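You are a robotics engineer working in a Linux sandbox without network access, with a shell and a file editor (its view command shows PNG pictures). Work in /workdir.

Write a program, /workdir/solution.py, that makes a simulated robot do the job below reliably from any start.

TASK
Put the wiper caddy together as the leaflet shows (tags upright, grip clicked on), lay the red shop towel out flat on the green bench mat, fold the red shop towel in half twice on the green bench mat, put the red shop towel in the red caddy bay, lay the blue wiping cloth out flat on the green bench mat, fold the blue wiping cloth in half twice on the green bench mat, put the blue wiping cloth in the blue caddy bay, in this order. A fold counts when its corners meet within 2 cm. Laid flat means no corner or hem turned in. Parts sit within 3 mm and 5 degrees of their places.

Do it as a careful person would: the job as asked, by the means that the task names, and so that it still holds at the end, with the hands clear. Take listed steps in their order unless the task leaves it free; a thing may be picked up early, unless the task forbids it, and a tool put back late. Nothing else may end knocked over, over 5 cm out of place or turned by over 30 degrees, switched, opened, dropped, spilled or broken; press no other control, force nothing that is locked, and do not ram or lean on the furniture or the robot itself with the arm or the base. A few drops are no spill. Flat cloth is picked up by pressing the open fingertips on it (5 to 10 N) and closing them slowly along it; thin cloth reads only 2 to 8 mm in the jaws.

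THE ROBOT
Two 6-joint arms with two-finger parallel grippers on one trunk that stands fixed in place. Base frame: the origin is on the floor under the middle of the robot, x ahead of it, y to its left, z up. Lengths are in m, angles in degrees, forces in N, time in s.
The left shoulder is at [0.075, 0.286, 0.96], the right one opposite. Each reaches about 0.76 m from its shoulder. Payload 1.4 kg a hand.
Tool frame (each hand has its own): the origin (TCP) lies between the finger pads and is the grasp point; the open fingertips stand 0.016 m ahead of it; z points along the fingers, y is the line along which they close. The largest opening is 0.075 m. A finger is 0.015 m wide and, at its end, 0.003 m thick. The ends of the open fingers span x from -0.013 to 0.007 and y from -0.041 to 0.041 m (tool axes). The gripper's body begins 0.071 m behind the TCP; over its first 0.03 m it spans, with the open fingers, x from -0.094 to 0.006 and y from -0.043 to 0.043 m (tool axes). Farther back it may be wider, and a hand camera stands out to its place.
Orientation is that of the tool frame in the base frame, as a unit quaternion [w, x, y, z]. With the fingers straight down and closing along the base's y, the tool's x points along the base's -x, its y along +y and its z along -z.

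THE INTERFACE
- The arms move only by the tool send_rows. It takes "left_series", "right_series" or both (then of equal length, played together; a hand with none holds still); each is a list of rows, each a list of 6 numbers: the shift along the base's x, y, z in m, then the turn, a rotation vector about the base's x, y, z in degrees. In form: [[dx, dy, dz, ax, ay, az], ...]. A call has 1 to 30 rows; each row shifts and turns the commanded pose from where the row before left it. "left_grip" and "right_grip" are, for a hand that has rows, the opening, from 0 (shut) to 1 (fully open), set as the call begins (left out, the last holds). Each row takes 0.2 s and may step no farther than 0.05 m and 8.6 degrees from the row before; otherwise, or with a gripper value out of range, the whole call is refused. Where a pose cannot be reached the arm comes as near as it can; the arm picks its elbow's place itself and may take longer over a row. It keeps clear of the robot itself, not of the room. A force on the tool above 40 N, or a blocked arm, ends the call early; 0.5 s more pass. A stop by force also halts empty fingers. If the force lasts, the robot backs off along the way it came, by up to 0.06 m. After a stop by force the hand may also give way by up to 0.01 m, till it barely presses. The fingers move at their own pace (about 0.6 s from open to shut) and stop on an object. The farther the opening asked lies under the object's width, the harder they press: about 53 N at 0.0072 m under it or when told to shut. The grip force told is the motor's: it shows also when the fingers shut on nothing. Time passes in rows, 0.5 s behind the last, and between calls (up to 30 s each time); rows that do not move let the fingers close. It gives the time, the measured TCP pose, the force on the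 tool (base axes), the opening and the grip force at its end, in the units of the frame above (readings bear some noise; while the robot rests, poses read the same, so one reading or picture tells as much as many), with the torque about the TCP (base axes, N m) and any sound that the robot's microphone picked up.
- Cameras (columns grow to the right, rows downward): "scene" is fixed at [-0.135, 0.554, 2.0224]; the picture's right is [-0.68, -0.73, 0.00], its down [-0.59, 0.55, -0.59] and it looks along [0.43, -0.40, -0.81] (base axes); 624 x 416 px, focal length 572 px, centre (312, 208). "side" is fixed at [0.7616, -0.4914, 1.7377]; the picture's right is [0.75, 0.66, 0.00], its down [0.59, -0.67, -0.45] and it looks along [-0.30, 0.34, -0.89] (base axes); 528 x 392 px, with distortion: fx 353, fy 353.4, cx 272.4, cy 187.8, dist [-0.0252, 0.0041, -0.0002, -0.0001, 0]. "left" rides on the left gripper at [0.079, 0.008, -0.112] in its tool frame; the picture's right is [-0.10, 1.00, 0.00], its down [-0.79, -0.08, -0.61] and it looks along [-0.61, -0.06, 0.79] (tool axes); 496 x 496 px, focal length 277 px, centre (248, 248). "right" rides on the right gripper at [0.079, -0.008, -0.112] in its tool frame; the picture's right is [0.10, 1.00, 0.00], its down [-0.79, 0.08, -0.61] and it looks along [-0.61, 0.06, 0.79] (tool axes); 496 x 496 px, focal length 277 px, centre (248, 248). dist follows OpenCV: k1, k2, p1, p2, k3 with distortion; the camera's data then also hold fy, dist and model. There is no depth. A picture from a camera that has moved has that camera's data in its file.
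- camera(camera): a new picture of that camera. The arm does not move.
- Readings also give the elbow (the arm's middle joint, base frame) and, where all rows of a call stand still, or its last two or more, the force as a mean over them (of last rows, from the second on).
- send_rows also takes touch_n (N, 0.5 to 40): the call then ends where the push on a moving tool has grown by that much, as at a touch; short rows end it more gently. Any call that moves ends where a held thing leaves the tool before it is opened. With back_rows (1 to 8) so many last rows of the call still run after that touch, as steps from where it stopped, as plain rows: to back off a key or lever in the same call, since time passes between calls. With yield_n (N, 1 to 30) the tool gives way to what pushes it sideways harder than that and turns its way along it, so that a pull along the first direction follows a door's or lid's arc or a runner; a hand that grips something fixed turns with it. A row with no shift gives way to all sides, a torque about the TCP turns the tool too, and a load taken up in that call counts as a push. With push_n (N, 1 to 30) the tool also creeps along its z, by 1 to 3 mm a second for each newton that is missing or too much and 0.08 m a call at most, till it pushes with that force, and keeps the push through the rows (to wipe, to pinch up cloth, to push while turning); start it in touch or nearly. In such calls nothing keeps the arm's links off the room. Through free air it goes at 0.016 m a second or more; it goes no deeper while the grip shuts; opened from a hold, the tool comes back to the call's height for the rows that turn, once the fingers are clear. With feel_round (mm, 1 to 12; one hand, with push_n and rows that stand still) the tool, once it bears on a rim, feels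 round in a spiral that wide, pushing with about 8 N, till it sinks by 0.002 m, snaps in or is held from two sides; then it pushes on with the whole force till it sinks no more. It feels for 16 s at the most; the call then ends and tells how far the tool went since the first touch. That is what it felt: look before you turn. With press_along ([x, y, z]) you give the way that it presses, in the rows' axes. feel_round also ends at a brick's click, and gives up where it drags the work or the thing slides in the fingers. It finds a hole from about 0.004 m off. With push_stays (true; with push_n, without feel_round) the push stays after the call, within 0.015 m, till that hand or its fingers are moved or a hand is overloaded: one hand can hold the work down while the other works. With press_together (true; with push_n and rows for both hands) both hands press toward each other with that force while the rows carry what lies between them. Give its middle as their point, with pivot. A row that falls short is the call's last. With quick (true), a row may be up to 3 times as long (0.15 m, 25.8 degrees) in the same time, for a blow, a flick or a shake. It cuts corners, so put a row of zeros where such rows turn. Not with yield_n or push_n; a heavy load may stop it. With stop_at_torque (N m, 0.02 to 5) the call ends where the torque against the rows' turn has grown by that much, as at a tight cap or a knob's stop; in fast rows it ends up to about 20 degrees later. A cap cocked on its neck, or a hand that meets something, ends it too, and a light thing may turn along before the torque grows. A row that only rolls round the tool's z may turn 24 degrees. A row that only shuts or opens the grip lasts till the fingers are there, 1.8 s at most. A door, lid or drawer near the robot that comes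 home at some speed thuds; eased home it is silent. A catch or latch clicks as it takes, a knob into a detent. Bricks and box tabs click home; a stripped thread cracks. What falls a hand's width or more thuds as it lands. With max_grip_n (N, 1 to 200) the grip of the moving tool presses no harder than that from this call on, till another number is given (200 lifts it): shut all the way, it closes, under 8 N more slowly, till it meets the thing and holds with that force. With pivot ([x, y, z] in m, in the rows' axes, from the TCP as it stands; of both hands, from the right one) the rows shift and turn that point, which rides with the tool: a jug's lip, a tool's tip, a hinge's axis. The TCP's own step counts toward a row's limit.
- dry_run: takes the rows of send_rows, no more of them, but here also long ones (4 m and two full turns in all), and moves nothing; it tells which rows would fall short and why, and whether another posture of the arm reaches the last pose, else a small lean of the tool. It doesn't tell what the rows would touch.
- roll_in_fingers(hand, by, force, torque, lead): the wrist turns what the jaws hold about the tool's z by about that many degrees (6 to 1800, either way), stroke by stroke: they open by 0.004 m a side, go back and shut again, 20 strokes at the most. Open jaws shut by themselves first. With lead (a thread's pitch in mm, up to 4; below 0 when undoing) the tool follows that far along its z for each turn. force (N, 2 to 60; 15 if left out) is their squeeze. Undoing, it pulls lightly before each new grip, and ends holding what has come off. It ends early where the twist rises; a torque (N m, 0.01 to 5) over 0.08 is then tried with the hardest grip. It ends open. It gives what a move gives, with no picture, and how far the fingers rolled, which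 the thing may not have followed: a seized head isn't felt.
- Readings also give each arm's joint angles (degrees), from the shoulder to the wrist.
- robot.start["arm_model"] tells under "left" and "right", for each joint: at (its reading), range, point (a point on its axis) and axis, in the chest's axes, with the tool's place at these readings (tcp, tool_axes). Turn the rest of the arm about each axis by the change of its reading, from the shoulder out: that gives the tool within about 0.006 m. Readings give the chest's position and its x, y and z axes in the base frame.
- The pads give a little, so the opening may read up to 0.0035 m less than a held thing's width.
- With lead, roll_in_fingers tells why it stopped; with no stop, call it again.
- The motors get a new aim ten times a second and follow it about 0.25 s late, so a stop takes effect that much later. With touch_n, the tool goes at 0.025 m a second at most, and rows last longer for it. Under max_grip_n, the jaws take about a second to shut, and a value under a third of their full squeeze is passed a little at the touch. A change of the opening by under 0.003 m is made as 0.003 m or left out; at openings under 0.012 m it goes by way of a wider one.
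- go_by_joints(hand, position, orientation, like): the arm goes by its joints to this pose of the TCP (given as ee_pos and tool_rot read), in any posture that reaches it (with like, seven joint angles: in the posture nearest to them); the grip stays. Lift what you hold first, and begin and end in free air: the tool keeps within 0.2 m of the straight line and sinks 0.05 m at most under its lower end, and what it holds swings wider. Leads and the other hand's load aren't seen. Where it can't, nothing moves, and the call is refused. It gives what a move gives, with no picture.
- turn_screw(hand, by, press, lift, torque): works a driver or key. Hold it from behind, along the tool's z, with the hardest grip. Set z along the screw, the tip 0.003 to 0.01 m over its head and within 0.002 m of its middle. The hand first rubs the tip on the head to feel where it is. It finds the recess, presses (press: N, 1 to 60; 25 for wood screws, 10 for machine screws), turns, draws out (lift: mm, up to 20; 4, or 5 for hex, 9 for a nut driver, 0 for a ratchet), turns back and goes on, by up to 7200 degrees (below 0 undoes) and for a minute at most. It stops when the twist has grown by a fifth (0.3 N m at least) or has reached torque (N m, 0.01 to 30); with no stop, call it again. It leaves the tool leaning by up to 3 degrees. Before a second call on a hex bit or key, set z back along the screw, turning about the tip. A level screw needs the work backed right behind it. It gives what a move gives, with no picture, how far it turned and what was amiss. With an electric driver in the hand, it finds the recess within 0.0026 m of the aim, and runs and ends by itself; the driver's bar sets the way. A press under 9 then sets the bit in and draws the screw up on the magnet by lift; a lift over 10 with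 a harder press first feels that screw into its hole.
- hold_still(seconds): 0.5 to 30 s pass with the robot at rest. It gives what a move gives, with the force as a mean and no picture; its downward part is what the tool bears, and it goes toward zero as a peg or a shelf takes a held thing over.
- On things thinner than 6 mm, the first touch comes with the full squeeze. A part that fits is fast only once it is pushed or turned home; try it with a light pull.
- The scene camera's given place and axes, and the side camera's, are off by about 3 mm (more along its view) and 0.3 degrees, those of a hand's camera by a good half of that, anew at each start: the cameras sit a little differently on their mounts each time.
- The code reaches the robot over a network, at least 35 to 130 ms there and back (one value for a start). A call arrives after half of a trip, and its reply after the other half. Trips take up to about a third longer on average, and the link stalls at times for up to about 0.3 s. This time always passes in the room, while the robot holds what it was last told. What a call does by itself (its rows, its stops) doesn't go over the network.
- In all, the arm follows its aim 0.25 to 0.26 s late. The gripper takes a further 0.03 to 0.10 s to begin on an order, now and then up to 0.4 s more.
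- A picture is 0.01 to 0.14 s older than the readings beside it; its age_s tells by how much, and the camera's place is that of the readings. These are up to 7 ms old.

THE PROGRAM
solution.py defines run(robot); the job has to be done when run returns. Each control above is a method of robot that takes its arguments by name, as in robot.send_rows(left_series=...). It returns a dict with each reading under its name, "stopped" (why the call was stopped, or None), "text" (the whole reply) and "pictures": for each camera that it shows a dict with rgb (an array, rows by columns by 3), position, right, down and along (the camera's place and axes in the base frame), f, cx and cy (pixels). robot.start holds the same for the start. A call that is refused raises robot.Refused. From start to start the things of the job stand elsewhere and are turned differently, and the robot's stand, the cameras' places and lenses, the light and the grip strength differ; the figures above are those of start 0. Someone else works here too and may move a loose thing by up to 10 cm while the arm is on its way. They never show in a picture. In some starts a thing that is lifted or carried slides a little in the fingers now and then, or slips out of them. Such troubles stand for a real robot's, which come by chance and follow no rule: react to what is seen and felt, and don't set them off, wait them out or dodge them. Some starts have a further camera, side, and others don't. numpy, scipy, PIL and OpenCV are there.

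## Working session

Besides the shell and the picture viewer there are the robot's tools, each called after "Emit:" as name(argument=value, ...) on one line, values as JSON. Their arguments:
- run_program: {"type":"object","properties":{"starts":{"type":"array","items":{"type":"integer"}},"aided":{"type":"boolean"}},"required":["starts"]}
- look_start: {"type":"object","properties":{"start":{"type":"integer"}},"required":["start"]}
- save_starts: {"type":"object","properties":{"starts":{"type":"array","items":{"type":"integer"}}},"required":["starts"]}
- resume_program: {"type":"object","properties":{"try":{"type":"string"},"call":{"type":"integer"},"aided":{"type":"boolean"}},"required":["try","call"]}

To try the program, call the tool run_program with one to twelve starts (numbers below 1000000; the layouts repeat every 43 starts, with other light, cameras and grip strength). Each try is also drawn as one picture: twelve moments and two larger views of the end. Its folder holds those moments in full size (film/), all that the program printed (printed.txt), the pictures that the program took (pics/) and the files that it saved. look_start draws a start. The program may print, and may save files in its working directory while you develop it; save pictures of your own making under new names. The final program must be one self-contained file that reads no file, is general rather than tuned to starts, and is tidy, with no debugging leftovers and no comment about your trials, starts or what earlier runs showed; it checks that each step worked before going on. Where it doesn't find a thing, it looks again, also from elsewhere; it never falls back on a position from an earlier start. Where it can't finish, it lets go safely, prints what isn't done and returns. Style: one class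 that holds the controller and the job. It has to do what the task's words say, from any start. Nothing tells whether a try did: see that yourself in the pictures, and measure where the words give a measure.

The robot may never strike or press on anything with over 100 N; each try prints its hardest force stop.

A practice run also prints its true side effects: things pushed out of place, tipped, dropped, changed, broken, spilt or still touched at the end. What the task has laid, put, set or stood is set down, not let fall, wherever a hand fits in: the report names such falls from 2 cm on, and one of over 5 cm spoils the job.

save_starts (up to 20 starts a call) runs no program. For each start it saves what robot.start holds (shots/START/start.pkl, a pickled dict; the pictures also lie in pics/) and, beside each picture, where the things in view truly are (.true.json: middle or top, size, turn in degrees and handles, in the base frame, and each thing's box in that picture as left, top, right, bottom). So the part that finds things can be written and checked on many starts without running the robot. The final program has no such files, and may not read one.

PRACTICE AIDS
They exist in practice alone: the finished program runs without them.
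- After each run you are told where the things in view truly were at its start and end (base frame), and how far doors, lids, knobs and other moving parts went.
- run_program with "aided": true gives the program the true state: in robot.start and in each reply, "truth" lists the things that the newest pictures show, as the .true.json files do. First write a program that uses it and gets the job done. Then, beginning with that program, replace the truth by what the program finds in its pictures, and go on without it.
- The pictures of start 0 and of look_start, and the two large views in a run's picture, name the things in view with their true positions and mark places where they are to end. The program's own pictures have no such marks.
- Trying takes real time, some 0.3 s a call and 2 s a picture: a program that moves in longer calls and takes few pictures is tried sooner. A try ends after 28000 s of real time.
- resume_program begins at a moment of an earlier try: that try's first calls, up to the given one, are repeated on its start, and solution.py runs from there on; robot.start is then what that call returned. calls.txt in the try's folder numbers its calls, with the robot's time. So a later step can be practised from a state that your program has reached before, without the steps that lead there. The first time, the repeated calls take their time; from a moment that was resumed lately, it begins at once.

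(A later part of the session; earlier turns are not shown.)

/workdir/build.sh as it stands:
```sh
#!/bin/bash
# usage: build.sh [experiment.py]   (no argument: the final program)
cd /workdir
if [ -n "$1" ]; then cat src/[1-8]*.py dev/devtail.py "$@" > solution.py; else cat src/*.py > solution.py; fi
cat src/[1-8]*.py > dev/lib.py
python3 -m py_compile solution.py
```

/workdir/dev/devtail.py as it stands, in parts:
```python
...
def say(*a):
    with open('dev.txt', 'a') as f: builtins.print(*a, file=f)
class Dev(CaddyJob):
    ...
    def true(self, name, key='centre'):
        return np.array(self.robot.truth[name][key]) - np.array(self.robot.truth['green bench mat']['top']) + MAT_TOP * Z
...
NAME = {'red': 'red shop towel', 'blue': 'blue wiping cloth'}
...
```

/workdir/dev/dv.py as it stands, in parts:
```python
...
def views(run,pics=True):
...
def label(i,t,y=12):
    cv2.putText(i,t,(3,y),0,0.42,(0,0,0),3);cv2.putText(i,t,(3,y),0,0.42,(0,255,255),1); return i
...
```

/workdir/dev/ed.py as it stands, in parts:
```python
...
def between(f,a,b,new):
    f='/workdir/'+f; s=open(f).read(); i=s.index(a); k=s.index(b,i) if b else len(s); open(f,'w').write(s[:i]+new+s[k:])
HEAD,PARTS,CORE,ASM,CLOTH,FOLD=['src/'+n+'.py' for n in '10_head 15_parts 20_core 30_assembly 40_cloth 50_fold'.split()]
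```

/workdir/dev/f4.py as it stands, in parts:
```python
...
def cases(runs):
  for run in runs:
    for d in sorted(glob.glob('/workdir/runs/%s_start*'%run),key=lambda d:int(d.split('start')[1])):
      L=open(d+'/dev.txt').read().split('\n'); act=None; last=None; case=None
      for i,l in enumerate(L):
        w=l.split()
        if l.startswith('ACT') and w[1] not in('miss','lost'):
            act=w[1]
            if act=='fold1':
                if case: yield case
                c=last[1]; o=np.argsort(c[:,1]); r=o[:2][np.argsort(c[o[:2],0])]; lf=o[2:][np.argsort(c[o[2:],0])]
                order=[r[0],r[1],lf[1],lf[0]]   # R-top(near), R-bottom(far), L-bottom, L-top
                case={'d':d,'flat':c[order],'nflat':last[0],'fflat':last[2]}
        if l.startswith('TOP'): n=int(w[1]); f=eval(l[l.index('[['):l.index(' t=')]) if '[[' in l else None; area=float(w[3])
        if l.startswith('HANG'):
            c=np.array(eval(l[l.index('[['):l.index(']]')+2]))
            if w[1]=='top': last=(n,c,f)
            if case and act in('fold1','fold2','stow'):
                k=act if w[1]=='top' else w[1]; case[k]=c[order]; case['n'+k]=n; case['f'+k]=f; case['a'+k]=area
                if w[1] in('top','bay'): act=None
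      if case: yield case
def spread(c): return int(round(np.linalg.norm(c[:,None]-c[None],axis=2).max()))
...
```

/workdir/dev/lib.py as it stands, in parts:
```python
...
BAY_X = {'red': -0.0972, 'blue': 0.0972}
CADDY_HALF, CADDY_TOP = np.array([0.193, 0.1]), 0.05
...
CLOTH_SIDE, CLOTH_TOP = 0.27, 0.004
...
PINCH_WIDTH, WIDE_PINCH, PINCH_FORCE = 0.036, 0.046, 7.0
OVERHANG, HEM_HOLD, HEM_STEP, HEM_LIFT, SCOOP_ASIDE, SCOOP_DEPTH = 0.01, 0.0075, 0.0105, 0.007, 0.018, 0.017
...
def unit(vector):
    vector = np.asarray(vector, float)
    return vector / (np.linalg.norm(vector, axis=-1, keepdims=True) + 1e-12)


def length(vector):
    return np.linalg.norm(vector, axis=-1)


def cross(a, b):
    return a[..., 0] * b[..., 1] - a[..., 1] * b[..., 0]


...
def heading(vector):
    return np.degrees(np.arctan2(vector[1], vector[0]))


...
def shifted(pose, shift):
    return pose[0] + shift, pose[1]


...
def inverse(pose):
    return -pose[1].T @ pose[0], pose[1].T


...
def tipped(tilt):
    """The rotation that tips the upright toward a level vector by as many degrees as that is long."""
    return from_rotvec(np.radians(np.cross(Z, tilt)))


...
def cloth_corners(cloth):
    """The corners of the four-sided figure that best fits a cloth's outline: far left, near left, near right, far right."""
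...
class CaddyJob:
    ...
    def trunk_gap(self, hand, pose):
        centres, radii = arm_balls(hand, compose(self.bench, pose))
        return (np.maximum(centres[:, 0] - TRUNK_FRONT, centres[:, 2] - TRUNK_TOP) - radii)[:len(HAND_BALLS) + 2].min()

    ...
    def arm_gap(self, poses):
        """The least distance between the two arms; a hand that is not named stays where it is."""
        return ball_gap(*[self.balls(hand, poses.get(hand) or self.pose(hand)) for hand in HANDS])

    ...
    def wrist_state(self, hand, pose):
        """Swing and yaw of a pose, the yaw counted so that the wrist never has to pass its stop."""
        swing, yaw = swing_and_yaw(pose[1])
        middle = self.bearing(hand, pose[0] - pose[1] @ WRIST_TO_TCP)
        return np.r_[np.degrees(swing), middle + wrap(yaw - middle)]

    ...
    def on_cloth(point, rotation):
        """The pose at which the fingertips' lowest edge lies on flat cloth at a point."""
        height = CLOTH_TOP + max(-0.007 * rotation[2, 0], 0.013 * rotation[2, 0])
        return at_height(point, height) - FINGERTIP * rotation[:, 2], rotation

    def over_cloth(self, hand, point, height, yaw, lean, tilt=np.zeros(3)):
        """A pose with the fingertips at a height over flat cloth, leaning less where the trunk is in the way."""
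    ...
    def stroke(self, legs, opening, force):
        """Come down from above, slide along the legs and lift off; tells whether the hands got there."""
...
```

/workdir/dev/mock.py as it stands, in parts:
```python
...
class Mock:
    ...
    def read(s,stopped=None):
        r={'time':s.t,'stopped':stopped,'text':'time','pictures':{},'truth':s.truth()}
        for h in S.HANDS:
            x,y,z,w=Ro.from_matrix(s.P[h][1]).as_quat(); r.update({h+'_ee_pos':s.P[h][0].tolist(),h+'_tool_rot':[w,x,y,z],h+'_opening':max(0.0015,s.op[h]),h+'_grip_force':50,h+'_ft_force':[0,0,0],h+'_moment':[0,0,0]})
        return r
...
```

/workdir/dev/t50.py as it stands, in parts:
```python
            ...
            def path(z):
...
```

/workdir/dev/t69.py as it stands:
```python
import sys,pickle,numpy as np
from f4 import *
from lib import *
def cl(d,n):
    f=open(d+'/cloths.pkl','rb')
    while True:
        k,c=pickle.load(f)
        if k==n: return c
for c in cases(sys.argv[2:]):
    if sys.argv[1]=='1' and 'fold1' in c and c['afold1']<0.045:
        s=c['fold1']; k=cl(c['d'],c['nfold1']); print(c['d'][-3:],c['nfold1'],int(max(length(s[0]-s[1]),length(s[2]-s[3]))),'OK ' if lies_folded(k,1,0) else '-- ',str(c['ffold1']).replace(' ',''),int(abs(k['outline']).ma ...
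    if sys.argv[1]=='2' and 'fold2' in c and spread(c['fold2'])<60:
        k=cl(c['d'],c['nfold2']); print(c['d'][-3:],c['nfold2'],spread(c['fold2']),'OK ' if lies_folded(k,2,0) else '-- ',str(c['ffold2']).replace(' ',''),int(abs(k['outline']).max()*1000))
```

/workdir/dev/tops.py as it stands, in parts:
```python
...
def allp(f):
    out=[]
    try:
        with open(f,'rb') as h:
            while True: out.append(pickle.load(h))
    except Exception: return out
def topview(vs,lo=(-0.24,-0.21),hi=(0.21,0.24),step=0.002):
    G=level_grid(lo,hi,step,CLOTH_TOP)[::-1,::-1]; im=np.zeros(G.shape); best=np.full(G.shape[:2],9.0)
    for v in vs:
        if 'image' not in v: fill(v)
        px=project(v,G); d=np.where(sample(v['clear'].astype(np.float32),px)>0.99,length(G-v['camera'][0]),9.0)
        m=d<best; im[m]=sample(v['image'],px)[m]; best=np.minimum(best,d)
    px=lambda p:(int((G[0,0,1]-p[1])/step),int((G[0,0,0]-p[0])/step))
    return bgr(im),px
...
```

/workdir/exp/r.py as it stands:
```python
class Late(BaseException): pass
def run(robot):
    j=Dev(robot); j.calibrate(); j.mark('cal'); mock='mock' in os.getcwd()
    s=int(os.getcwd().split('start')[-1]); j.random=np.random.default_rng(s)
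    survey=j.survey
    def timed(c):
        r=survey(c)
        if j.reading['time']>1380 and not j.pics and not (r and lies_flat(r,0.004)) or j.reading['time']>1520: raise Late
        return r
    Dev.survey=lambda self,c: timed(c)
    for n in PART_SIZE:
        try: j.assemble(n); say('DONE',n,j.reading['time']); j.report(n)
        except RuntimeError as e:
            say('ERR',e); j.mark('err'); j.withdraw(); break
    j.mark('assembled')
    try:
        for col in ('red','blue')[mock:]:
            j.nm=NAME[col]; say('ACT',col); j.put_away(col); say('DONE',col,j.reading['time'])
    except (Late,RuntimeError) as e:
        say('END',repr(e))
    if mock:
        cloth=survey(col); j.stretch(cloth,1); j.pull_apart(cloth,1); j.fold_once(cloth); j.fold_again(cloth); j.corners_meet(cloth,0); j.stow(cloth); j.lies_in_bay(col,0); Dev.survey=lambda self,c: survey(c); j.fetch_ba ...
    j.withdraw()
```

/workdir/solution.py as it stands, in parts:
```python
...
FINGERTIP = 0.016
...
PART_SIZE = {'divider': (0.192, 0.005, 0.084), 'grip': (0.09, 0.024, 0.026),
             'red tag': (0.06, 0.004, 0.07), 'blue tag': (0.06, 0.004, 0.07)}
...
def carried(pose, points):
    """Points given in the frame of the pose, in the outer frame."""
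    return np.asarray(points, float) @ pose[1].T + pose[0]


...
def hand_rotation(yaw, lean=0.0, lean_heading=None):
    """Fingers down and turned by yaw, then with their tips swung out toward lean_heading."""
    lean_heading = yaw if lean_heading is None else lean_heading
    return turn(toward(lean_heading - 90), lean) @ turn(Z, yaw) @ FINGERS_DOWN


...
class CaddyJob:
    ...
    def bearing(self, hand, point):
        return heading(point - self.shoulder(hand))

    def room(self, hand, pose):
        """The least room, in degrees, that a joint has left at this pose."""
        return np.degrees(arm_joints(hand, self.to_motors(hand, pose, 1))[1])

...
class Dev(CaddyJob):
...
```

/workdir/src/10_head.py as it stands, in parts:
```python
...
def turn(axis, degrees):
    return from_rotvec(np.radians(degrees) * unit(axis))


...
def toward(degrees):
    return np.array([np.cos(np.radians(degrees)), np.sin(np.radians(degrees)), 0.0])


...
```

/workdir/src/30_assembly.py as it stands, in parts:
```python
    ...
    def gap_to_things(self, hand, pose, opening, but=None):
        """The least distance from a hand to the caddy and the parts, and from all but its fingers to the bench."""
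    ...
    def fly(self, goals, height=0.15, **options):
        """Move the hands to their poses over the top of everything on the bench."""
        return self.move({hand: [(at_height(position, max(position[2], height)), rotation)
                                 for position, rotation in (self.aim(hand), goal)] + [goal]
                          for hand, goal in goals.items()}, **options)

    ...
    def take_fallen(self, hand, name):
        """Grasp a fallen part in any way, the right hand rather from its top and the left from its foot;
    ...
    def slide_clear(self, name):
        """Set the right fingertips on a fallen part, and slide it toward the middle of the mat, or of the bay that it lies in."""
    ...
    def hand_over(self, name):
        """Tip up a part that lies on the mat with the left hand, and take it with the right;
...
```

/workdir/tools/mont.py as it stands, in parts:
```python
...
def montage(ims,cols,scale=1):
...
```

View /workdir/v/a.png

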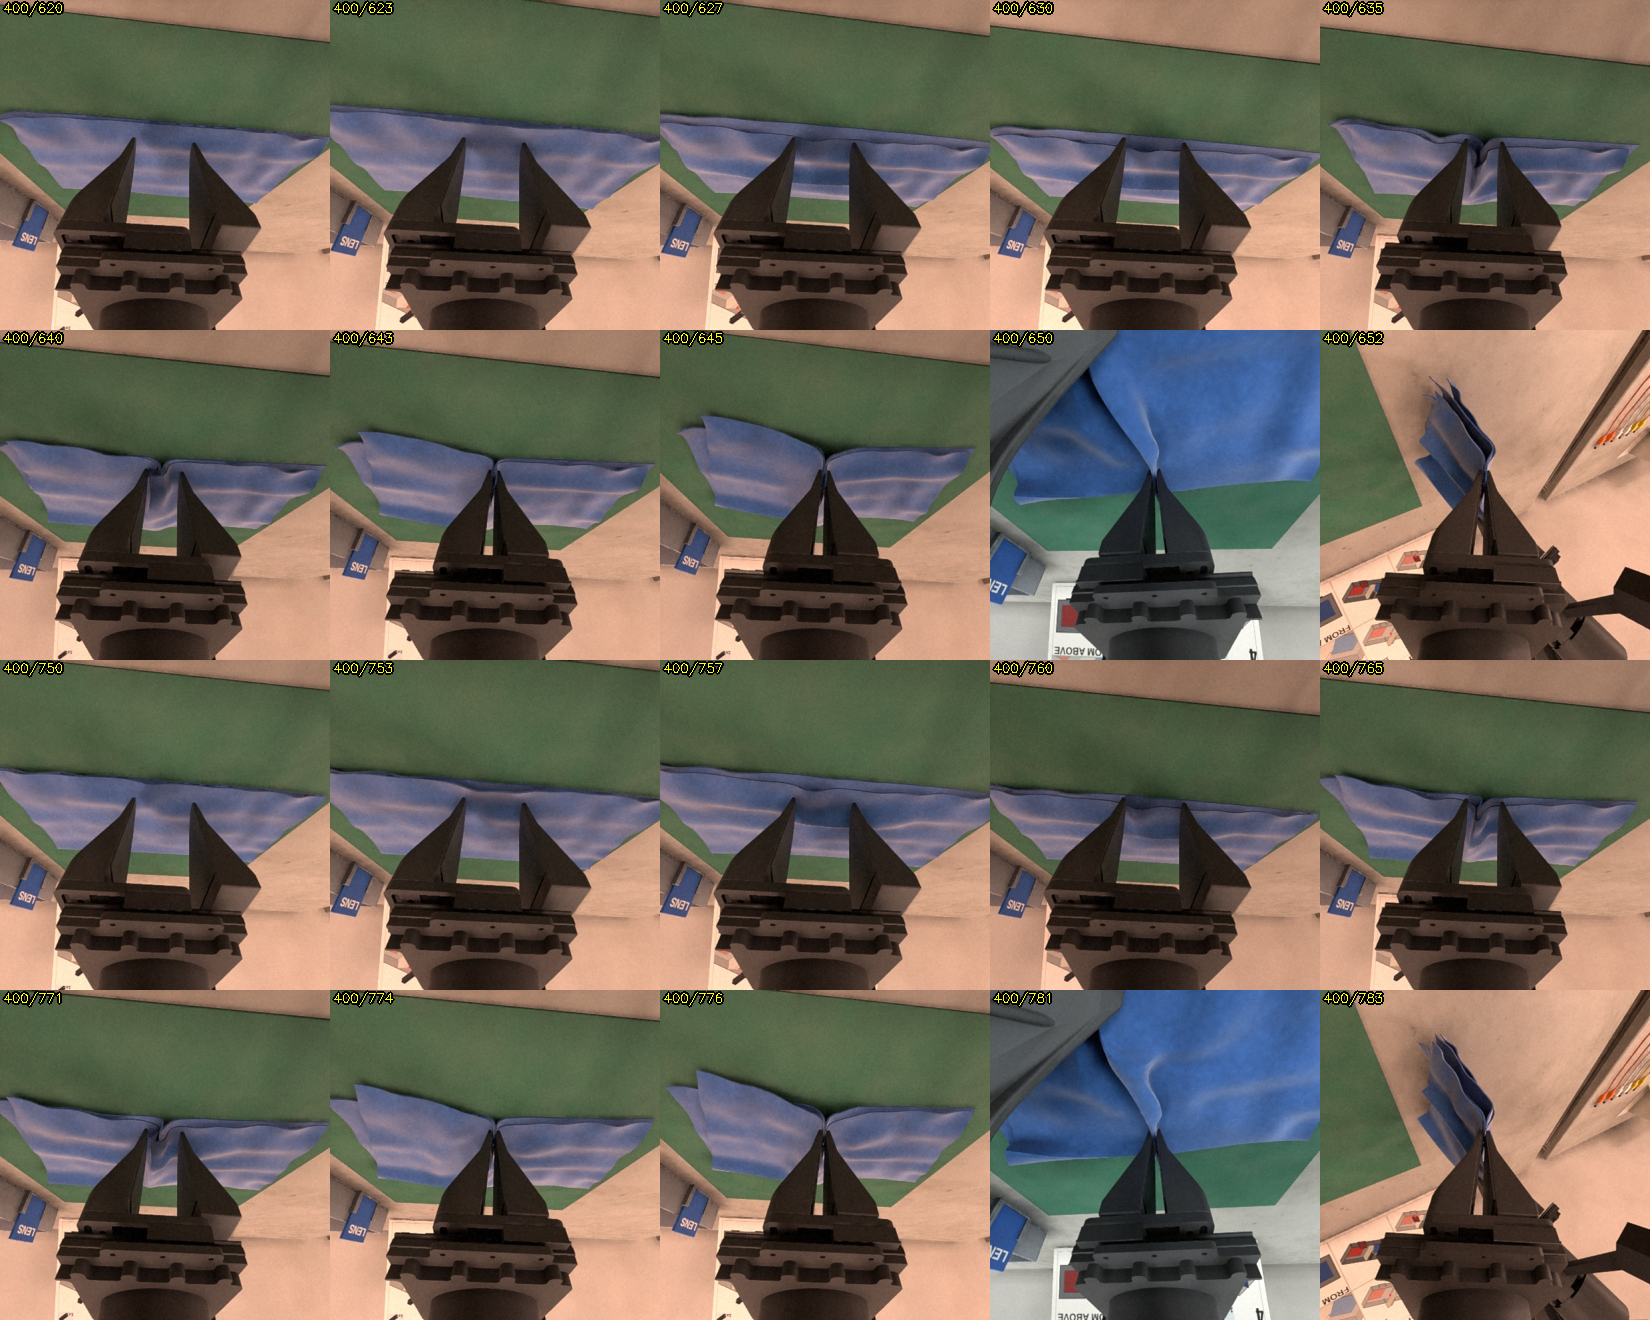

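```bash
cd /workdir/dev; cat > t97.py <<'E'
import sys,pickle,numpy as np
from f4 import *
R=[]
for c in cases(sys.argv[1:]):
    if 'fold2' in c and spread(c['fold2'])<60:
        L=open(c['d']+'/dev.txt').read().split('\n'); i=next(k for k,l in enumerate(L) if l.startswith('TOP %d '%c['nfold2'])); l=next(L[k] for k in range(i,0,-1) if L[k].startswith('PINCHS'))
        f=c['fold2']; R.append(((f[0,0]+f[1,0]-f[2,0]-f[3,0])/2,c['d'][-3:],l.split('[')[1].replace('.','').replace('  ',' ')))
print('; '.join('%d %s %s'%r for r in sorted(R)))
E
python3 t97.py 066; cd ..; grep -n "    def " src/30_assembly.py; awk '/def .*fallen|def rescue|def stand_up|def hand_over/{p=1} p' src/30_assembly.py | head -5; grep -n -B42 -A50 "cannot be reached" src/30_assembly.py | cut -d- -f2- | cut -c1-190
```

```text
-6 400  48 -22  0 -9] ; -4 398  48 -20  0 -40] ; -4 402  39 -17  0 -6] ; -3 417  43 -22  0 -8] ; -3 402  43 -22  0 -8] ; 0 400  48 -22  0 -9] ; 0 402  39 -16  0 -5] ; 0 411  38 -22  0 -8] ; 1 399  47 -24  0 -11] ; 2 402  39 -17  0 -6] ; 2 416  45 -30  0 -14] ; 2 418  43 -22  0 -8] ; 2 418  43 -23  0 -9] ; 3 392  38 -17  0 -7] ; 3 417  42 -23  0 -10] ; 4 400  46 -29  0 -13] ; 6 398  44 -24  0 -42] ; 7 392  39 -17  0 -6] ; 7 399  47 -28  0 -12] ; 8 412  46 -21  0 -38] ; 9 415  47 -24  0 -11] ; 10 400  48 -23  0 -10] ; 10 417  43 -23  0 -9] ; 12 413  43 -22  0 -8] ; 12 415  45 -30  0 -14] ; 23 412  64 -27  0  3] ; 29 413  43 -22  0 -8] 
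4:    def gap_to_things(self, hand, pose, opening, but=None):
13:    def fly(self, goals, height=0.15, **options):
19:    def places_on_bench(self, low, high, step):
26:    def find_part(self, name):
48:    def inspect_part(self, name, place):
69:    def plan_grasp(self, name):
94:    def holds_part(self, name):
97:    def take_part(self, name, views, wary):
123:    def take_fallen(self, hand, name):
156:    def slide_clear(self, name):
174:    def hand_over(self, name):
198:    def set_on_mat(self, name, held, roll):
220:    def handy_place(self, height):
224:    def take_anew(self, name, held):
243:    def seat_of(self, name):
248:    def held_for(self, place, held):
255:    def show_part(self, name, held):
272:    def seating_pose(self, name, held, along, aside, height, rise=0.0):
277:    def can_seat(self, name, held):
284:    def fit_in(self, name, held):
289:        def offset():
292:        def down_to(height):
336:    def push_home(self, pose):
346:    def sits_home(self, name):
364:    def put_in(self, name, held):
384:    def assemble(self, name):
    def take_fallen(self, hand, name):
        """Grasp a fallen part in any way, the right hand rather from its top and the left from its foot;
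        gives its pose in the hand, or None if that failed."""
        place, choices = self.parts[name], []
        floor = min(carried(place, part_pieces(name, fallen=True)[0])[:, 2].min(), PATCH_TOP)
            down = unit(closing[2] * closing - Z)
            rotation = np.c_[np.cross(closing, down), closing, down] @ turn(Y, lean)
            pose = carried(place, point) - (FINGERTIP - 0.005 - PART_SIZE[name][1] / 4) * rotation[:, 2], rotation
            sunk = max(0, floor - jaw_points(pose, opening)[:, 2].min())
            if sunk < 0.009 and down[2] < -0.6:
                cost = (rotation[2, 2] + place[1][:, 2] @ rotation @ [0, 0.01, -0.28 * SIDE[hand]]
                        + (pose[0] - place[0]) @ rotation[:, 0] / 2)
                choices.append((cost, shifted(pose, sunk * Z), opening))
        for _, grasp, opening in sorted(choices, key=lambda choice: choice[0]):
            path = [shifted(grasp, -back * grasp[1][:, 2]) for back in (0.04, 0.014, 0)]
            if all(self.room(hand, pose) > 3 and self.gap_to_things(hand, pose, opening, name) > 0.001 for pose in path):
                break
        else:
            return self.slide_clear(name)
        say('RESCUE', hand, name, self.wrist_state(hand, grasp).round(), opening)
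        self.fly({hand: path[0]}, openings={hand: opening}, max_grip_n=200)
        self.move({hand: path[1]}, speed=0.06)
        self.press({hand: grasp}, 1.0)
        held = compose(inverse(self.pose(hand)), place)
        self.set_fingers({hand: 0.0})
        if self.opening(hand) > 0.001:
            del self.parts[name]
            return held
        self.move({hand: path[0]}, openings={hand: opening})
        return None

    def slide_clear(self, name):
        """Set the right fingertips on a fallen part, and slide it toward the middle of the mat, or of the bay that it lies in."""
        middle = carried(self.parts[name], PART_SIZE[name][2] / 2 * Z)
        within = carried(inverse(self.caddy), middle)
        goal = carried(self.caddy, np.sign(within[0]) * 0.09 * X) if np.all(abs(within[:2]) < CADDY_HALF) else -0.03 * Y
        way = turn(Z, self.random.uniform(-45, 45)) @ (goal - middle) * [1, 1, 0]
        points = [middle + 0.008 * unit(way), middle + (0.008 + min(length(way), 0.06)) * unit(way)]
        for lean, off in sorted(itertools.product(range(-20, 61, 10), range(-105, 106, 15)), key=lambda c: abs(c[0]) + abs(c[1]) / 4):
            rotation = hand_rotation(self.bearing('right', middle) + off, lean)
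            path = [(point + PART_SIZE[name][1] / 2 * Z - FINGERTIP * rotation[:, 2], rotation) for point in points]
            if all(self.room('right', pose) > 3 and self.gap_to_things('right', pose, 0, name) > 0.002 for pose in path):
                say('SLIDE', name, lean, off, way.round(3))
                self.fly({'right': shifted(path[0], 0.1 * Z)})
                self.stroke([{'right': path}], 0.0, 3.0)
                self.parts[name] = shifted(self.parts[name], 0.7 * (points[1] - points[0]))
                return None
172:        raise RuntimeError(f'the {name} has fallen where it cannot be reached')

    def hand_over(self, name):
        """Tip up a part that lies on the mat with the left hand, and take it with the right;
        gives its pose in that hand, or None if that failed."""
        self.park('right')
        held = self.take_fallen('left', name)
        if not held:
            self.park('left')
            return None
        place = np.array([-0.02, 0.02, {'divider': 0.008, 'grip': 0.06}.get(name, 0.04)]), turn(X, 40 if name == 'grip' else 50)
        poses = [compose(place, inverse(compose(held, (np.zeros(3), turn(Z, way))))) for way in (0, 180)]
        pose = min(poses, key=lambda pose: pose[1][2, 2])
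        self.move({'left': pose}, speed=0.04, spin=18)
        self.report(name)
        if self.opening('left') > 0.012:
            grasp = shifted(compose(place, top_grasp(name)), self.pose('left')[0] - pose[0] + 0.005 * (name != 'divider') * place[1][:, 2])
            self.fly({'right': shifted(grasp, -0.05 * grasp[1][:, 2])}, openings={'right': PART_SIZE[name][1] + 0.028})
            self.move({'right': grasp}, speed=0.05)
            say('HANDOVER', self.arm_gap({}), self.wrist_state('left', pose).round()); self.report(name)
            self.set_fingers({'right': 0.0})
        self.set_fingers({'left': self.opening('left') + 0.016})
        self.shift(['left'], -0.06 * pose[1][:, 2], speed=0.08)
        self.park('left')
        return self.show_part(name, inverse(top_grasp(name))) if self.holds_part(name) else None

    def set_on_mat(self, name, held, roll):
        """Set the part in the right hand down on the mat with its top rolled so far toward the right,
        or as nearly so as the hand can."""
        opening = self.opening('right')
        choices = itertools.product(range(-130, 131, 5), range(-180, 180, 10), (0, 180))
        for off, yaw, way in sorted(choices, key=lambda choice: 20 * abs(choice[0]) + abs(choice[1])):
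            rotation = turn(Z, yaw) @ turn(X, roll + off) @ turn(Z, way)
            place = shifted(resting(name, rotation), np.array([0, -0.03, MAT_TOP]))
            pose = compose(place, inverse(held))
            if pose[1][2, 2] < -0.36 and self.room('right', pose) > 3 and self.trunk_gap('right', pose) > 0.02:
                pose = shifted(pose, max(0, MAT_TOP - jaw_points(pose, opening)[:, 2].min()) * Z)
                if self.gap_to_things('right', pose, opening) > 0.002:
                    break
        say('SETDOWN', name, off, yaw, self.wrist_state('right', pose).round())
        self.fly({'right': shifted(pose, 0.012 * Z)})
        if self.opening('right') > 0.001:
            self.move_on({'right': shifted(pose, -0.002 * Z)}, speed=0.03)
            self.report(name)
            self.set_fingers({'right': opening + 0.014})
            self.shift(['right'], -0.04 * pose[1][:, 2] * [1, 1, pose[1][2, 2] < -0.6], speed=0.08)
            self.parts[name] = place

    def handy_place(self, height):
        """An upright pose over the mat that the right hand reaches with ease."""
        return np.array([0.41 - self.bench[0][0], -0.08, height]), np.eye(3)
```

```bash
cd /workdir; sed -n '4,18p;97,104p;224,242p;364,404p' src/30_assembly.py; cd dev; cat > t98.py <<'E'
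import sys,os; sys.path.insert(0,'/workdir'); os.makedirs('/tmp/off',exist_ok=True); os.chdir('/tmp/off')
from solution import *
def load(run,n):
    j=Dev.__new__(Dev); j.__dict__.update(pickle.load(open('/workdir/runs/%s/st/%04d.pkl'%(run,n),'rb'))); return j
if __name__=='__main__':
    j=load('066_start392',203); name='blue tag'; print(list(j.parts))
    m=carried(j.parts[name], PART_SIZE[name][2] / 2 * Z)
    for d in ((0,0),(-0.04,-0.04),(0,0.06),(0,0.12),(0,0.2),(-0.06,-0.06),(0.05,0),(0.1,0)):
        p=m+np.r_[d,0]
        print(d,[(lean,round(j.room('right',(p-FINGERTIP*R[:,2],R))),round(j.gap_to_things('right',(p-FINGERTIP*R[:,2],R),0,name)*1000)) for lean in range(0,61,10) for R in [hand_rotation(j.bearing('right',p),lean)]])
E
python3 t98.py
```

```text
    def gap_to_things(self, hand, pose, opening, but=None):
        """The least distance from a hand to the caddy and the parts, and from all but its fingers to the bench."""
        centres, radii = (values[6:] for values in self.balls(hand, pose))
        jaws = jaw_points(pose, opening)
        boxes = [(compose(self.caddy, (np.array(foot), np.eye(3))), size) for foot, size in CADDY_WALLS]
        boxes += [(self.leaflet, LEAFLET_SIZE)] + [(place, PART_SIZE[name]) for name, place in self.parts.items() if name != but]
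        return min((centres[:, 2] - radii).min(),
                   *(min(box_gap(jaws, *box).min(), (box_gap(centres, *box) - radii).min()) for box in boxes))

    def fly(self, goals, height=0.15, **options):
        """Move the hands to their poses over the top of everything on the bench."""
        return self.move({hand: [(at_height(position, max(position[2], height)), rotation)
                                 for position, rotation in (self.aim(hand), goal)] + [goal]
                          for hand, goal in goals.items()}, **options)

    def take_part(self, name, views, wary):
        """Grasp a part and lift it clear; gives its pose in the right hand, or None if that failed.
        When wary, the hand stays off unless its last look shows the part still there."""
        grasp, opening = self.plan_grasp(name)
        back = -grasp[1][:, 2]
        self.fly({'right': shifted(grasp, 0.02 * back + 0.035 * Z)}, openings={'right': opening}, max_grip_n=200)
        views = views + [self.look('right')]
        planned = self.parts[name]
    def take_anew(self, name, held):
        """Stand the plate in the right hand on the mat and slide the loosened fingers round to a hold
        with which it can be seated; gives its new pose in the hand."""
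        lean = next((lean for lean in range(0, 31, 6) if self.can_seat(name, inverse(top_grasp(name, lean - 4)))), 36)
        place = self.handy_place(MAT_TOP)
        pose = compose(place, inverse(self.held_for(place, held)))
        self.fly({'right': shifted(pose, 0.012 * Z)}, CARRY_HEIGHT)
        if self.holds_part(name):
            self.move_on({'right': shifted(pose, -0.001 * Z)}, speed=0.03)
            place = at_height(compose(self.pose('right'), held)[0], MAT_TOP), place[1]
            self.set_fingers({'right': PART_SIZE[name][1] + 0.006})
            self.move({'right': compose(place, top_grasp(name, lean))}, speed=0.04, spin=25)
            held = compose(inverse(self.pose('right')), place)
            self.set_fingers({'right': 0.0})
            say('ANEW', lean); self.report(name, held)
        return held

    # ------------------------------------------------------------ putting the caddy together

    def put_in(self, name, held):
        """Put the part in the right hand in its seat, after a miss with a new look at both; tells whether it sits home."""
        for _ in range(4):
            if not self.can_seat(name, held):
                if name == 'grip':
                    break
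                held = self.take_anew(name, held)
            if self.holds_part(name) and self.fit_in(name, held):
                self.set_fingers({'right': PART_SIZE[name][1] + 0.012})
                self.shift(['right'], 0.05 * Z, speed=0.08)
                self.parts[name] = self.seat_of(name)
                return self.sits_home(name)
            if self.holds_part(name):
                self.find_caddy()
                held = self.show_part(name, held)
            if not self.holds_part(name):
                return False
        self.set_on_mat(name, held, 0 if name == 'grip' else 90)
        return False

    def assemble(self, name):
        """Fetch a part and put it in its seat, setting it upright first if it has fallen."""
        views = self.find_part(name)
        for attempt in range(12):
            self.mark('found')
            position, top = self.parts[name][0], self.parts[name][1][:, 2]
            if top[2] > 0.96:
                held, ready = self.take_part(name, views, attempt % 2 == 0), True
            elif length(position) < 0.09 and top[1] < -0.75:
                held, ready = self.hand_over(name), True
            else:
                held, ready = self.take_fallen('right', name), False
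            if held and not ready:
                self.set_on_mat(name, held, PART_ROLLS[name][0])
            elif held and self.put_in(name, held):
                return
            views = name in self.parts and self.inspect_part(name, self.parts.pop(name))
            if not views:
                self.overview = []
                views = self.find_part(name)
        raise RuntimeError(f'the {name} does not go into its place')
['divider', 'grip', 'red tag', 'blue tag']
(0, 0) [(0, -132, 52), (10, -94, 45), (20, -57, 36), (30, -24, 19), (40, 2, -3), (50, 28, -8), (60, 46, -8)]
(-0.04, -0.04) [(0, -105, 39), (10, -69, 34), (20, -35, 29), (30, -16, 24), (40, 24, 3), (50, 46, -2), (60, 58, -8)]
(0, 0.06) [(0, -125, 49), (10, -87, 41), (20, -51, 32), (30, -19, 22), (40, 10, 11), (50, 33, 1), (60, 49, -8)]
(0, 0.12) [(0, -122, 51), (10, -85, 43), (20, -49, 34), (30, -17, 24), (40, 11, 12), (50, 34, 3), (60, 50, -8)]
(0, 0.2) [(0, -127, -6), (10, -89, -7), (20, -53, -8), (30, -21, -4), (40, 8, 11), (50, 31, 2), (60, 48, -8)]
(-0.06, -0.06) [(0, -94, 55), (10, -58, 51), (20, -25, 46), (30, 5, 33), (40, 32, 16), (50, 52, 12), (60, 56, -8)]
(0.05, 0) [(0, -177, 80), (10, -136, 60), (20, -97, 41), (30, -61, 19), (40, -30, -4), (50, -16, -10), (60, 16, -9)]
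(0.1, 0) [(0, -225, 80), (10, -181, 78), (20, -139, 52), (30, -101, 25), (40, -67, -1), (50, -39, -14), (60, -17, -16)]
```

```bash
cd /workdir/dev; cat > t99.py <<'E'
from t98 import *
j=load('066_start392',203); name='blue tag'
m=carried(j.parts[name], PART_SIZE[name][2] / 2 * Z)
print('feasible (lean,off) counts; rows x, cols y')
ys=np.arange(-0.54,-0.1,0.04); print('     ',ys.round(2))
for x in (0.38,0.34,0.3,0.26,0.22,0.18,0.1):
    row=[]
    for y in ys:
        p=np.array([x,y,0.004]); n=0
        for lean,off in itertools.product(range(0,71,10),range(-105,106,35)):
            R=turn(toward(j.bearing('right',p)-90),lean)@hand_rotation(j.bearing('right',p)+off); pose=(p-FINGERTIP*R[:,2],R)
            n+=j.room('right',pose)>3 and j.gap_to_things('right',pose,0,name)>0.002
        k=0
        for lean,off in itertools.product(range(-20,61,10),range(-105,106,35)):
            R=hand_rotation(j.bearing('right',p)+off,lean); pose=(p-FINGERTIP*R[:,2],R)
            k+=j.room('right',pose)>3 and j.gap_to_things('right',pose,0,name)>0.002
        row.append('%2d/%-2d'%(n,k))
    print(x,*row)
E
time python3 t99.py; grep -n "def hand_rotation" -A5 ../src/10_head.py; sed -n 126,130p ../src/30_assembly.py
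```

```text
feasible (lean,off) counts; rows x, cols y
      [-0.54 -0.5  -0.46 -0.42 -0.38 -0.34 -0.3  -0.26 -0.22 -0.18 -0.14 -0.1 ]
0.38  0/0   0/0   0/0   1/0   0/0   0/0   0/0   0/0   0/0   0/0   0/0   0/0 
0.34  4/0   2/0   2/0   0/0   0/0   0/0   0/0   0/0   0/0   0/0   0/0   0/0 
0.3  9/0   7/1   5/0   2/0   2/1   3/1   5/1   3/1   2/2   0/0   0/0   0/0 
0.26 16/2  11/4  11/1   2/2   0/0   0/0   0/0   0/0   0/0   0/0   0/0   0/0 
0.22 20/4  17/7  14/4   3/3   6/1  12/2  14/1   9/2   6/1   8/3  17/6  19/5 
0.18 26/7  23/9  19/11  4/5   8/7  13/12 15/12  9/11  6/4  11/7  22/13 25/7 
0.1 38/29 29/31 23/31  4/10  6/10  9/15  7/14  8/16  0/2  12/22 24/33 30/31
162:def hand_rotation(yaw, lean=0.0, lean_heading=None):
163-    """Fingers down and turned by yaw, then with their tips swung out toward lean_heading."""
164-    lean_heading = yaw if lean_heading is None else lean_heading
165-    return turn(toward(lean_heading - 90), lean) @ turn(Z, yaw) @ FINGERS_DOWN
166-
167-
        place, choices = self.parts[name], []
        floor = min(carried(place, part_pieces(name, fallen=True)[0])[:, 2].min(), PATCH_TOP)
        for (point, across, width), way, lean in itertools.product(part_holds(name), (1, -1), range(-55, 56, 5)):
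            closing, opening = way * place[1] @ across, min(width + 0.017, FULL_OPENING)
            down = unit(closing[2] * closing - Z)
real	0m17.513s
user	0m14.848s
sys	0m0.127s
```

```bash
cd /workdir/dev; cat > /tmp/e.py <<'E'
from ed import *
between(ASM,'    def slide_clear(self, name):','    def hand_over(self, name):','''    def slide_clear(self, name):
        """Set the right fingertips on a fallen part and slide it, past the caddy's walls, toward the middle
        of the bay that it lies in, or else toward the open bench on its side of the caddy."""
        middle = carried(self.parts[name], PART_SIZE[name][2] / 2 * Z)
        within, ahead = carried(inverse(self.caddy), middle), self.bearing('right', middle)
        in_bay = np.all(abs(within[:2]) < CADDY_HALF)
        goal = carried(self.caddy, np.sign(within[0]) * 0.09 * X if in_bay else (0.27 if within[1] > 0 else -0.19) * Y - 0.04 * X)
        stances = sorted(itertools.product(range(-20, 71, 6), range(-105, 106, 21)), key=lambda c: abs(c[0]) + abs(c[1]) / 4)
        for swerve in self.random.uniform(-25, 25) + np.array([0, 25, -25, 50, -50, 75, -75, 100, -100]):
            way = turn(Z, swerve) @ (goal - middle) * [1, 1, 0]
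            points = [middle + 0.008 * unit(way), middle + (0.008 + min(length(way), 0.06)) * unit(way)]
            if not in_bay and np.all(abs(carried(inverse(self.caddy), points[1])[:2]) < CADDY_HALF + 0.03):
                continue
            for lean, off in stances:
                rotation = hand_rotation(ahead + off, lean, ahead)
                path = [(point + PART_SIZE[name][1] / 2 * Z - FINGERTIP * rotation[:, 2], rotation) for point in points]
                if all(self.room('right', pose) > 3 and self.gap_to_things('right', pose, 0, name) > 0.002 for pose in path):
                    say('SLIDE', name, lean, off, way.round(3))
                    self.fly({'right': shifted(path[0], 0.1 * Z)})
                    self.stroke([{'right': path}], 0.0, 3.0)
                    self.parts[name] = shifted(self.parts[name], 0.7 * (points[1] - points[0]))
                    return None
        raise RuntimeError(f'the {name} has fallen where it cannot be reached')

''')
E
cat ed.py | sed -n 1,20p; PYTHONPATH=.:$PYTHONPATH python3 /tmp/e.py; grep -n "def hand_over" ../src/30_assembly.py; grep -n "^CADDY_HALF\|CADDY_HALF.*=" ../src/1*.py; cd ..; ./build.sh exp/r.py; cd dev; cat > t99.py <<'E'
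from t98 import *
class Got(Exception): pass
name='blue tag'
for d in ((0,0),(0,0.1),(0,0.17),(0.03,-0.08),(-0.2,-0.01),(-0.2,0.25),(-0.05,0.26),(-0.1,0.1)):
    j=load('066_start392',203); j.parts[name]=shifted(j.parts[name],np.r_[d,0])
    j.fly=j.stroke=lambda *a,**k: True
    def got(*a,**k): raise Got
    j.move=got; out=[]; t=time.time()
    try:
        for i in range(8):
            out.append(carried(j.parts[name], PART_SIZE[name][2] / 2 * Z)[:2].round(2).tolist()); j.take_fallen('right',name)
    except Exception as e: out.append(repr(e))
    print(*out,'%.0fs'%(time.time()-t))
E
python3 t99.py
```

```text
def sub(f,a,b,c=1):
    f='/workdir/'+f; s=open(f).read(); assert s.count(a)>=1,(f,a); open(f,'w').write(s.replace(a,b) if c==0 else s.replace(a,b,c))
def between(f,a,b,new):
    f='/workdir/'+f; s=open(f).read(); i=s.index(a); k=s.index(b,i) if b else len(s); open(f,'w').write(s[:i]+new+s[k:])
HEAD,PARTS,CORE,ASM,CLOTH,FOLD=['src/'+n+'.py' for n in '10_head 15_parts 20_core 30_assembly 40_cloth 50_fold'.split()]
180:    def hand_over(self, name):
../src/10_head.py:53:CADDY_HALF, CADDY_TOP = np.array([0.193, 0.1]), 0.05
[0.29, -0.42] [0.25, -0.44] [0.22, -0.47] [0.18, -0.46] [0.14, -0.47] [0.1, -0.46] Got() 1s
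[0.29, -0.32] [0.28, -0.36] RuntimeError('the blue tag has fallen where it cannot be reached') 1s
[0.29, -0.25] [0.29, -0.21] [0.25, -0.18] [0.23, -0.15] [0.19, -0.14] Got() 1s
[0.32, -0.5] [0.28, -0.5] [0.24, -0.51] [0.2, -0.5] [0.16, -0.5] [0.12, -0.48] [0.08, -0.49] Got() 1s
[0.09, -0.43] Got() 0s
[0.09, -0.17] Got() 0s
[0.24, -0.16] [0.2, -0.14] [0.16, -0.13] Got() 0s
[0.19, -0.32] [0.15, -0.31] [0.14, -0.31] Got() 0s
```

```bash
cd /workdir/dev; cat > t99.py <<'E'
from t98 import *
from tops import allp
for run,n in (('066_start398',610),('066_start412',282),('066_start412',620),('066_start398',505)):
    j=load(run,n); cloth=dict(allp('/workdir/runs/%s/cloths.pkl'%run))[n]
    corners = np.c_[cloth_corners(cloth), np.full(4, CLOTH_TOP)]
    left = unit(corners[0] + corners[1] - corners[2] - corners[3]); ahead, yaw = np.cross(left, Z), heading(left) - 90
    st = j.stances('left', [(0, yaw, [corners[::3].mean(0) - 0.028 * ahead])], PINCH_WIDTH); hem=corners[1:3].mean(0)+0.011*ahead
    print(run,n,round(yaw),hem.round(3))
    for cost,(far,),_ in st:
        ok=[]
        for tilt,lean,skew in itertools.product(range(0, 61, 5), range(0, 46, 5), range(-45, 31, 15)):
            pose=shifted(j.on_cloth(hem, tipped(-tilt * left) @ hand_rotation(yaw + skew, lean)), 0.005 * Z)
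            if j.room('right', pose) > 2 and j.trunk_gap('right', pose) > 0.025 and j.gap_to_things('right', pose, 0) > 0.008: ok.append((round(j.arm_gap({'right': pose, 'left': far})*1000),tilt,lean,skew))
        print('  ',round(cost,1),j.wrist_state('left',far).round(),sorted(ok)[::-1][:4],[o for o in sorted(ok)[::-1] if o[3]>-45][:2])
E
time python3 t99.py
```

```text
066_start398 610 0 [-0.034  0.013  0.004]
   2.2 [  0. -30.   0.   0.] [(15, 60, 30, -45), (15, 60, 25, -45), (14, 60, 25, -30), (13, 60, 30, -30)] [(14, 60, 25, -30), (13, 60, 30, -30)]
   3.3 [  0. -40.   0.   0.] [(9, 60, 30, -30), (7, 60, 30, -15), (7, 60, 25, -30), (6, 60, 20, -30)] [(9, 60, 30, -30), (7, 60, 30, -15)]
   5.2 [  0. -50.   0.   0.] [(2, 60, 30, -30), (1, 60, 30, -15), (-1, 60, 25, -30), (-2, 60, 25, -15)] [(2, 60, 30, -30), (1, 60, 30, -15)]
066_start412 282 4 [-0.041  0.011  0.004]
   1.9 [  2. -30.   0.   4.] [(18, 60, 25, -45), (15, 60, 20, -45), (14, 60, 30, -45), (14, 60, 25, -30)] [(14, 60, 25, -30), (12, 60, 25, 15)]
   3.3 [  3. -40.   0.   4.] [(9, 60, 30, -30), (8, 60, 30, 0), (7, 60, 30, -15), (7, 60, 25, -30)] [(9, 60, 30, -30), (8, 60, 30, 0)]
   5.2 [  3. -50.   0.   4.] [(4, 60, 30, -30), (2, 60, 30, 0), (1, 60, 30, -15), (1, 60, 25, -30)] [(4, 60, 30, -30), (2, 60, 30, 0)]
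066_start412 620 3 [-0.039  0.011  0.004]
   1.9 [  2. -30.   0.   3.] [(18, 60, 25, -45), (15, 60, 20, -45), (14, 60, 30, -45), (14, 60, 25, -30)] [(14, 60, 25, -30), (12, 60, 25, 15)]
   3.3 [  2. -40.   0.   3.] [(10, 60, 30, -30), (7, 60, 30, -15), (7, 60, 25, -30), (7, 55, 30, 15)] [(10, 60, 30, -30), (7, 60, 30, -15)]
   5.2 [  3. -50.   0.   3.] [(4, 60, 30, -30), (2, 60, 30, -15), (1, 60, 25, -30), (1, 55, 30, 15)] [(4, 60, 30, -30), (2, 60, 30, -15)]
066_start398 505 0 [-0.033  0.015  0.004]
   2.2 [  0. -30.   0.   0.] [(17, 60, 25, -45), (15, 60, 30, -45), (15, 60, 25, -30), (14, 60, 20, -45)] [(15, 60, 25, -30), (12, 60, 30, -30)]
   3.3 [  0. -40.   0.   0.] [(10, 60, 30, -30), (8, 60, 30, -15), (8, 60, 25, -30), (7, 60, 20, -30)] [(10, 60, 30, -30), (8, 60, 30, -15)]
   5.2 [  0. -50.   0.   0.] [(4, 60, 30, -30), (2, 60, 30, -15), (0, 60, 25, -30), (-1, 60, 25, -15)] [(4, 60, 30, -30), (2, 60, 30, -15)]
real	0m46.125s
user	0m30.281s
sys	0m0.387s
```

```bash
cd /workdir/dev; cat > t100.py <<'E'
from tops import *
rows=[]; N=int(sys.argv[2])
for a in sys.argv[3:]:
    s,r=a.split('/'); lo,hi=map(int,r.split('-')); run='%s_start%s'%(sys.argv[1],s); V=views(run,False); P=dict(allp('/workdir/runs/%s/plans.pkl'%run))
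    for n,c in allp('/workdir/runs/%s/cloths.pkl'%run):
        if lo<=n<=hi:
            im,px=topview([V[k] for k in c['ns']],lo=(-0.2,-0.2),hi=(0.2,0.2),step=0.0018); im=np.ascontiguousarray(im); nm=NAME[c['colour']]
            for k,p in enumerate(true(V[n],nm,'own_corners')): cv2.circle(im,px(p),3,[(0,255,255),(255,255,255),(0,0,0),(255,0,255)][k],-1)
            for h,pose in P.get(n,{}).items(): cv2.line(im,px(carried(pose,[0,0.016,0.016])),px(carried(pose,[0,-0.016,0.016])),(0,255,0),1)
            rows.append(label(im,'%s/%d'%(s,n)))
cv2.imwrite('/workdir/v/a.png',montage(rows,N))
E
python3 t100.py 066 7 411/548-680 416/594-770 412/674-743
```

```text
(no output)
```

View /workdir/v/a.png

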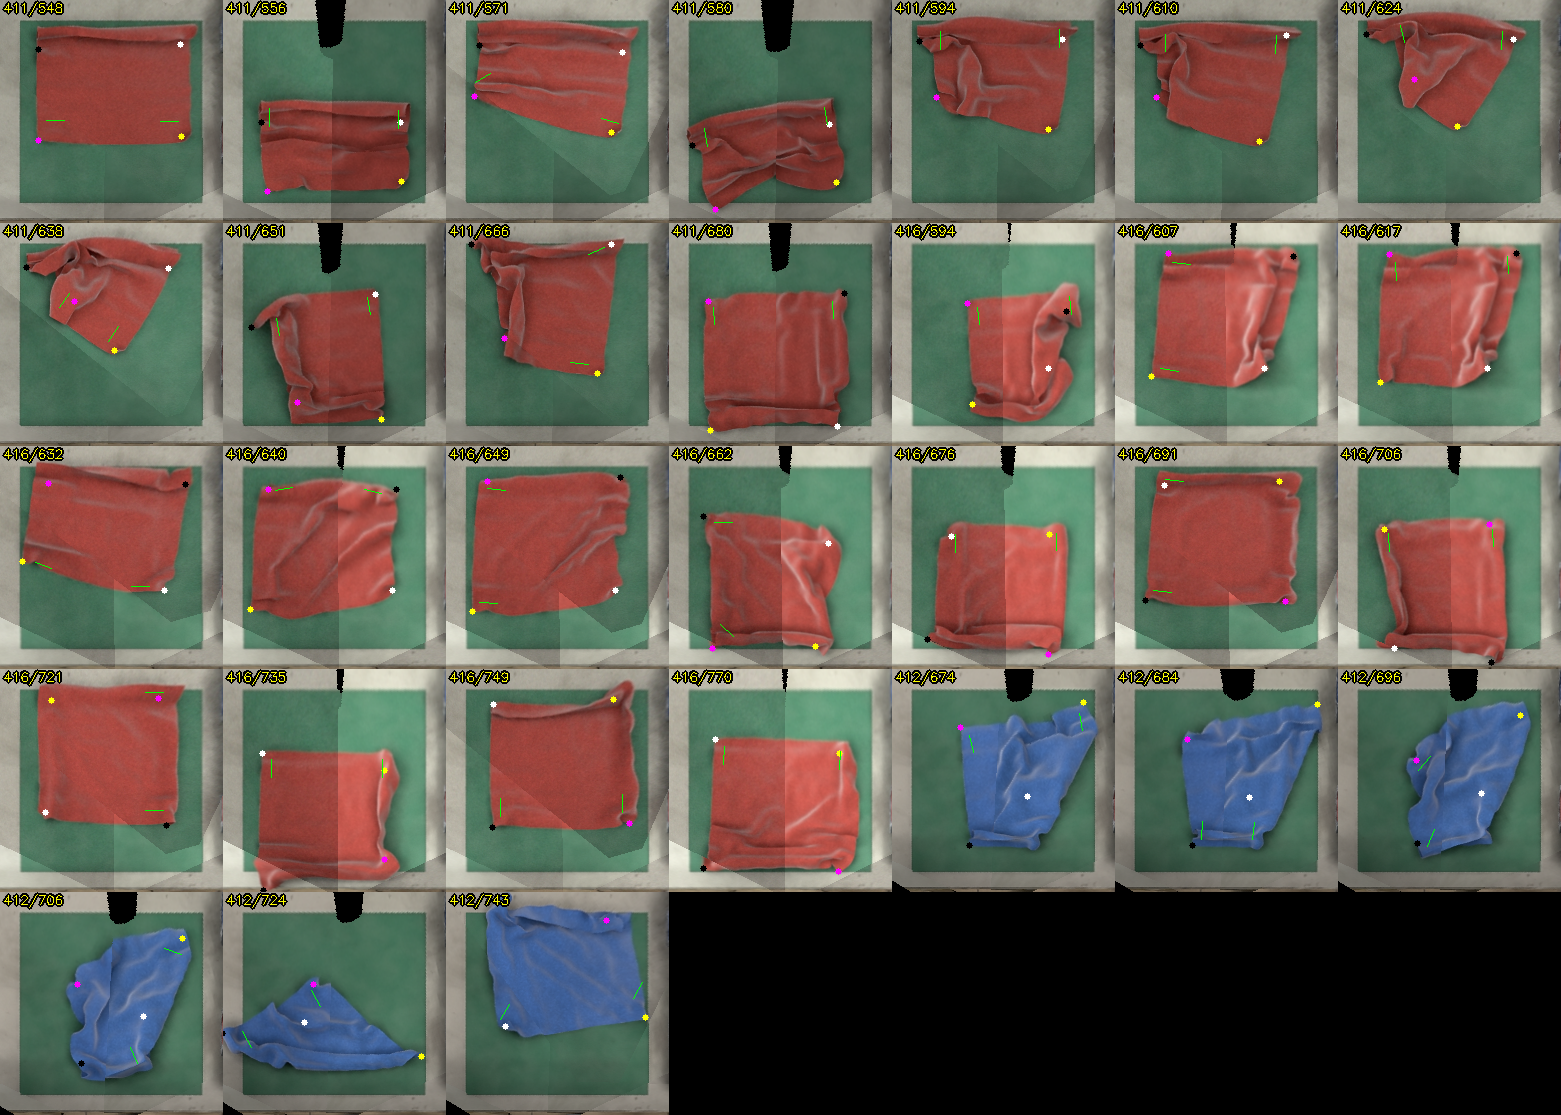

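```bash
cd /workdir/dev; cat > t99.py <<'E'
from t98 import *
for run,n in (('066_start398',610),('066_start399',298),('066_start400',291),('066_start417',440)):
    j=load(run,n)
    for col in BAY_X:
        o=[]
        for dx,y,h,tilt in ((0,0.015,0.075,40),(-0.007,0.005,0.075,40),(0,-0.015,0.04,38),(-0.007,-0.027,0.04,38),(0,-0.04,0.022,33),(-0.007,-0.052,0.022,33),(-0.007,-0.064,0.044,33)):
            p=j.over_cloth('right',carried(j.caddy,[BAY_X[col]-SCOOP_ASIDE+dx,y,0]),h,heading(j.caddy[1][:,0]),6,-tilt*j.caddy[1][:,1]); o.append(round(j.gap_to_things('right',p,0.017)*1000))
        print(run,col,o)
E
python3 t99.py; python3 t69.py 2 055 056 057 064 066 | awk -F'[][]' '{split($3,a,","); if (a[4]>136) print}'
```

```text
066_start398 red [32, 27, 9, 21, 4, -1, 8]
066_start398 blue [52, 48, 34, 27, 10, 2, 11]
066_start399 red [32, 27, 17, 21, 5, -1, 8]
066_start399 blue [58, 52, 28, 22, 5, -1, 8]
066_start400 red [32, 36, 18, 22, 5, -1, 8]
066_start400 blue [51, 49, 30, 23, 6, -1, 9]
066_start417 red [32, 36, 17, 22, 5, -1, 8]
066_start417 blue [55, 50, 29, 22, 6, -1, 9]
283 215 32 --  [[150,143,137,141],[11,11,4,3],10] 148
323 690 38 --  [[139,143,147,139],[7,7,7,9],8] 160
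347 248 31 OK  [[143,140,136,137],[4,6,2,8],6] 157
413 506 34 --  [[142,136,140,144],[9,3,2,10],9] 159
```

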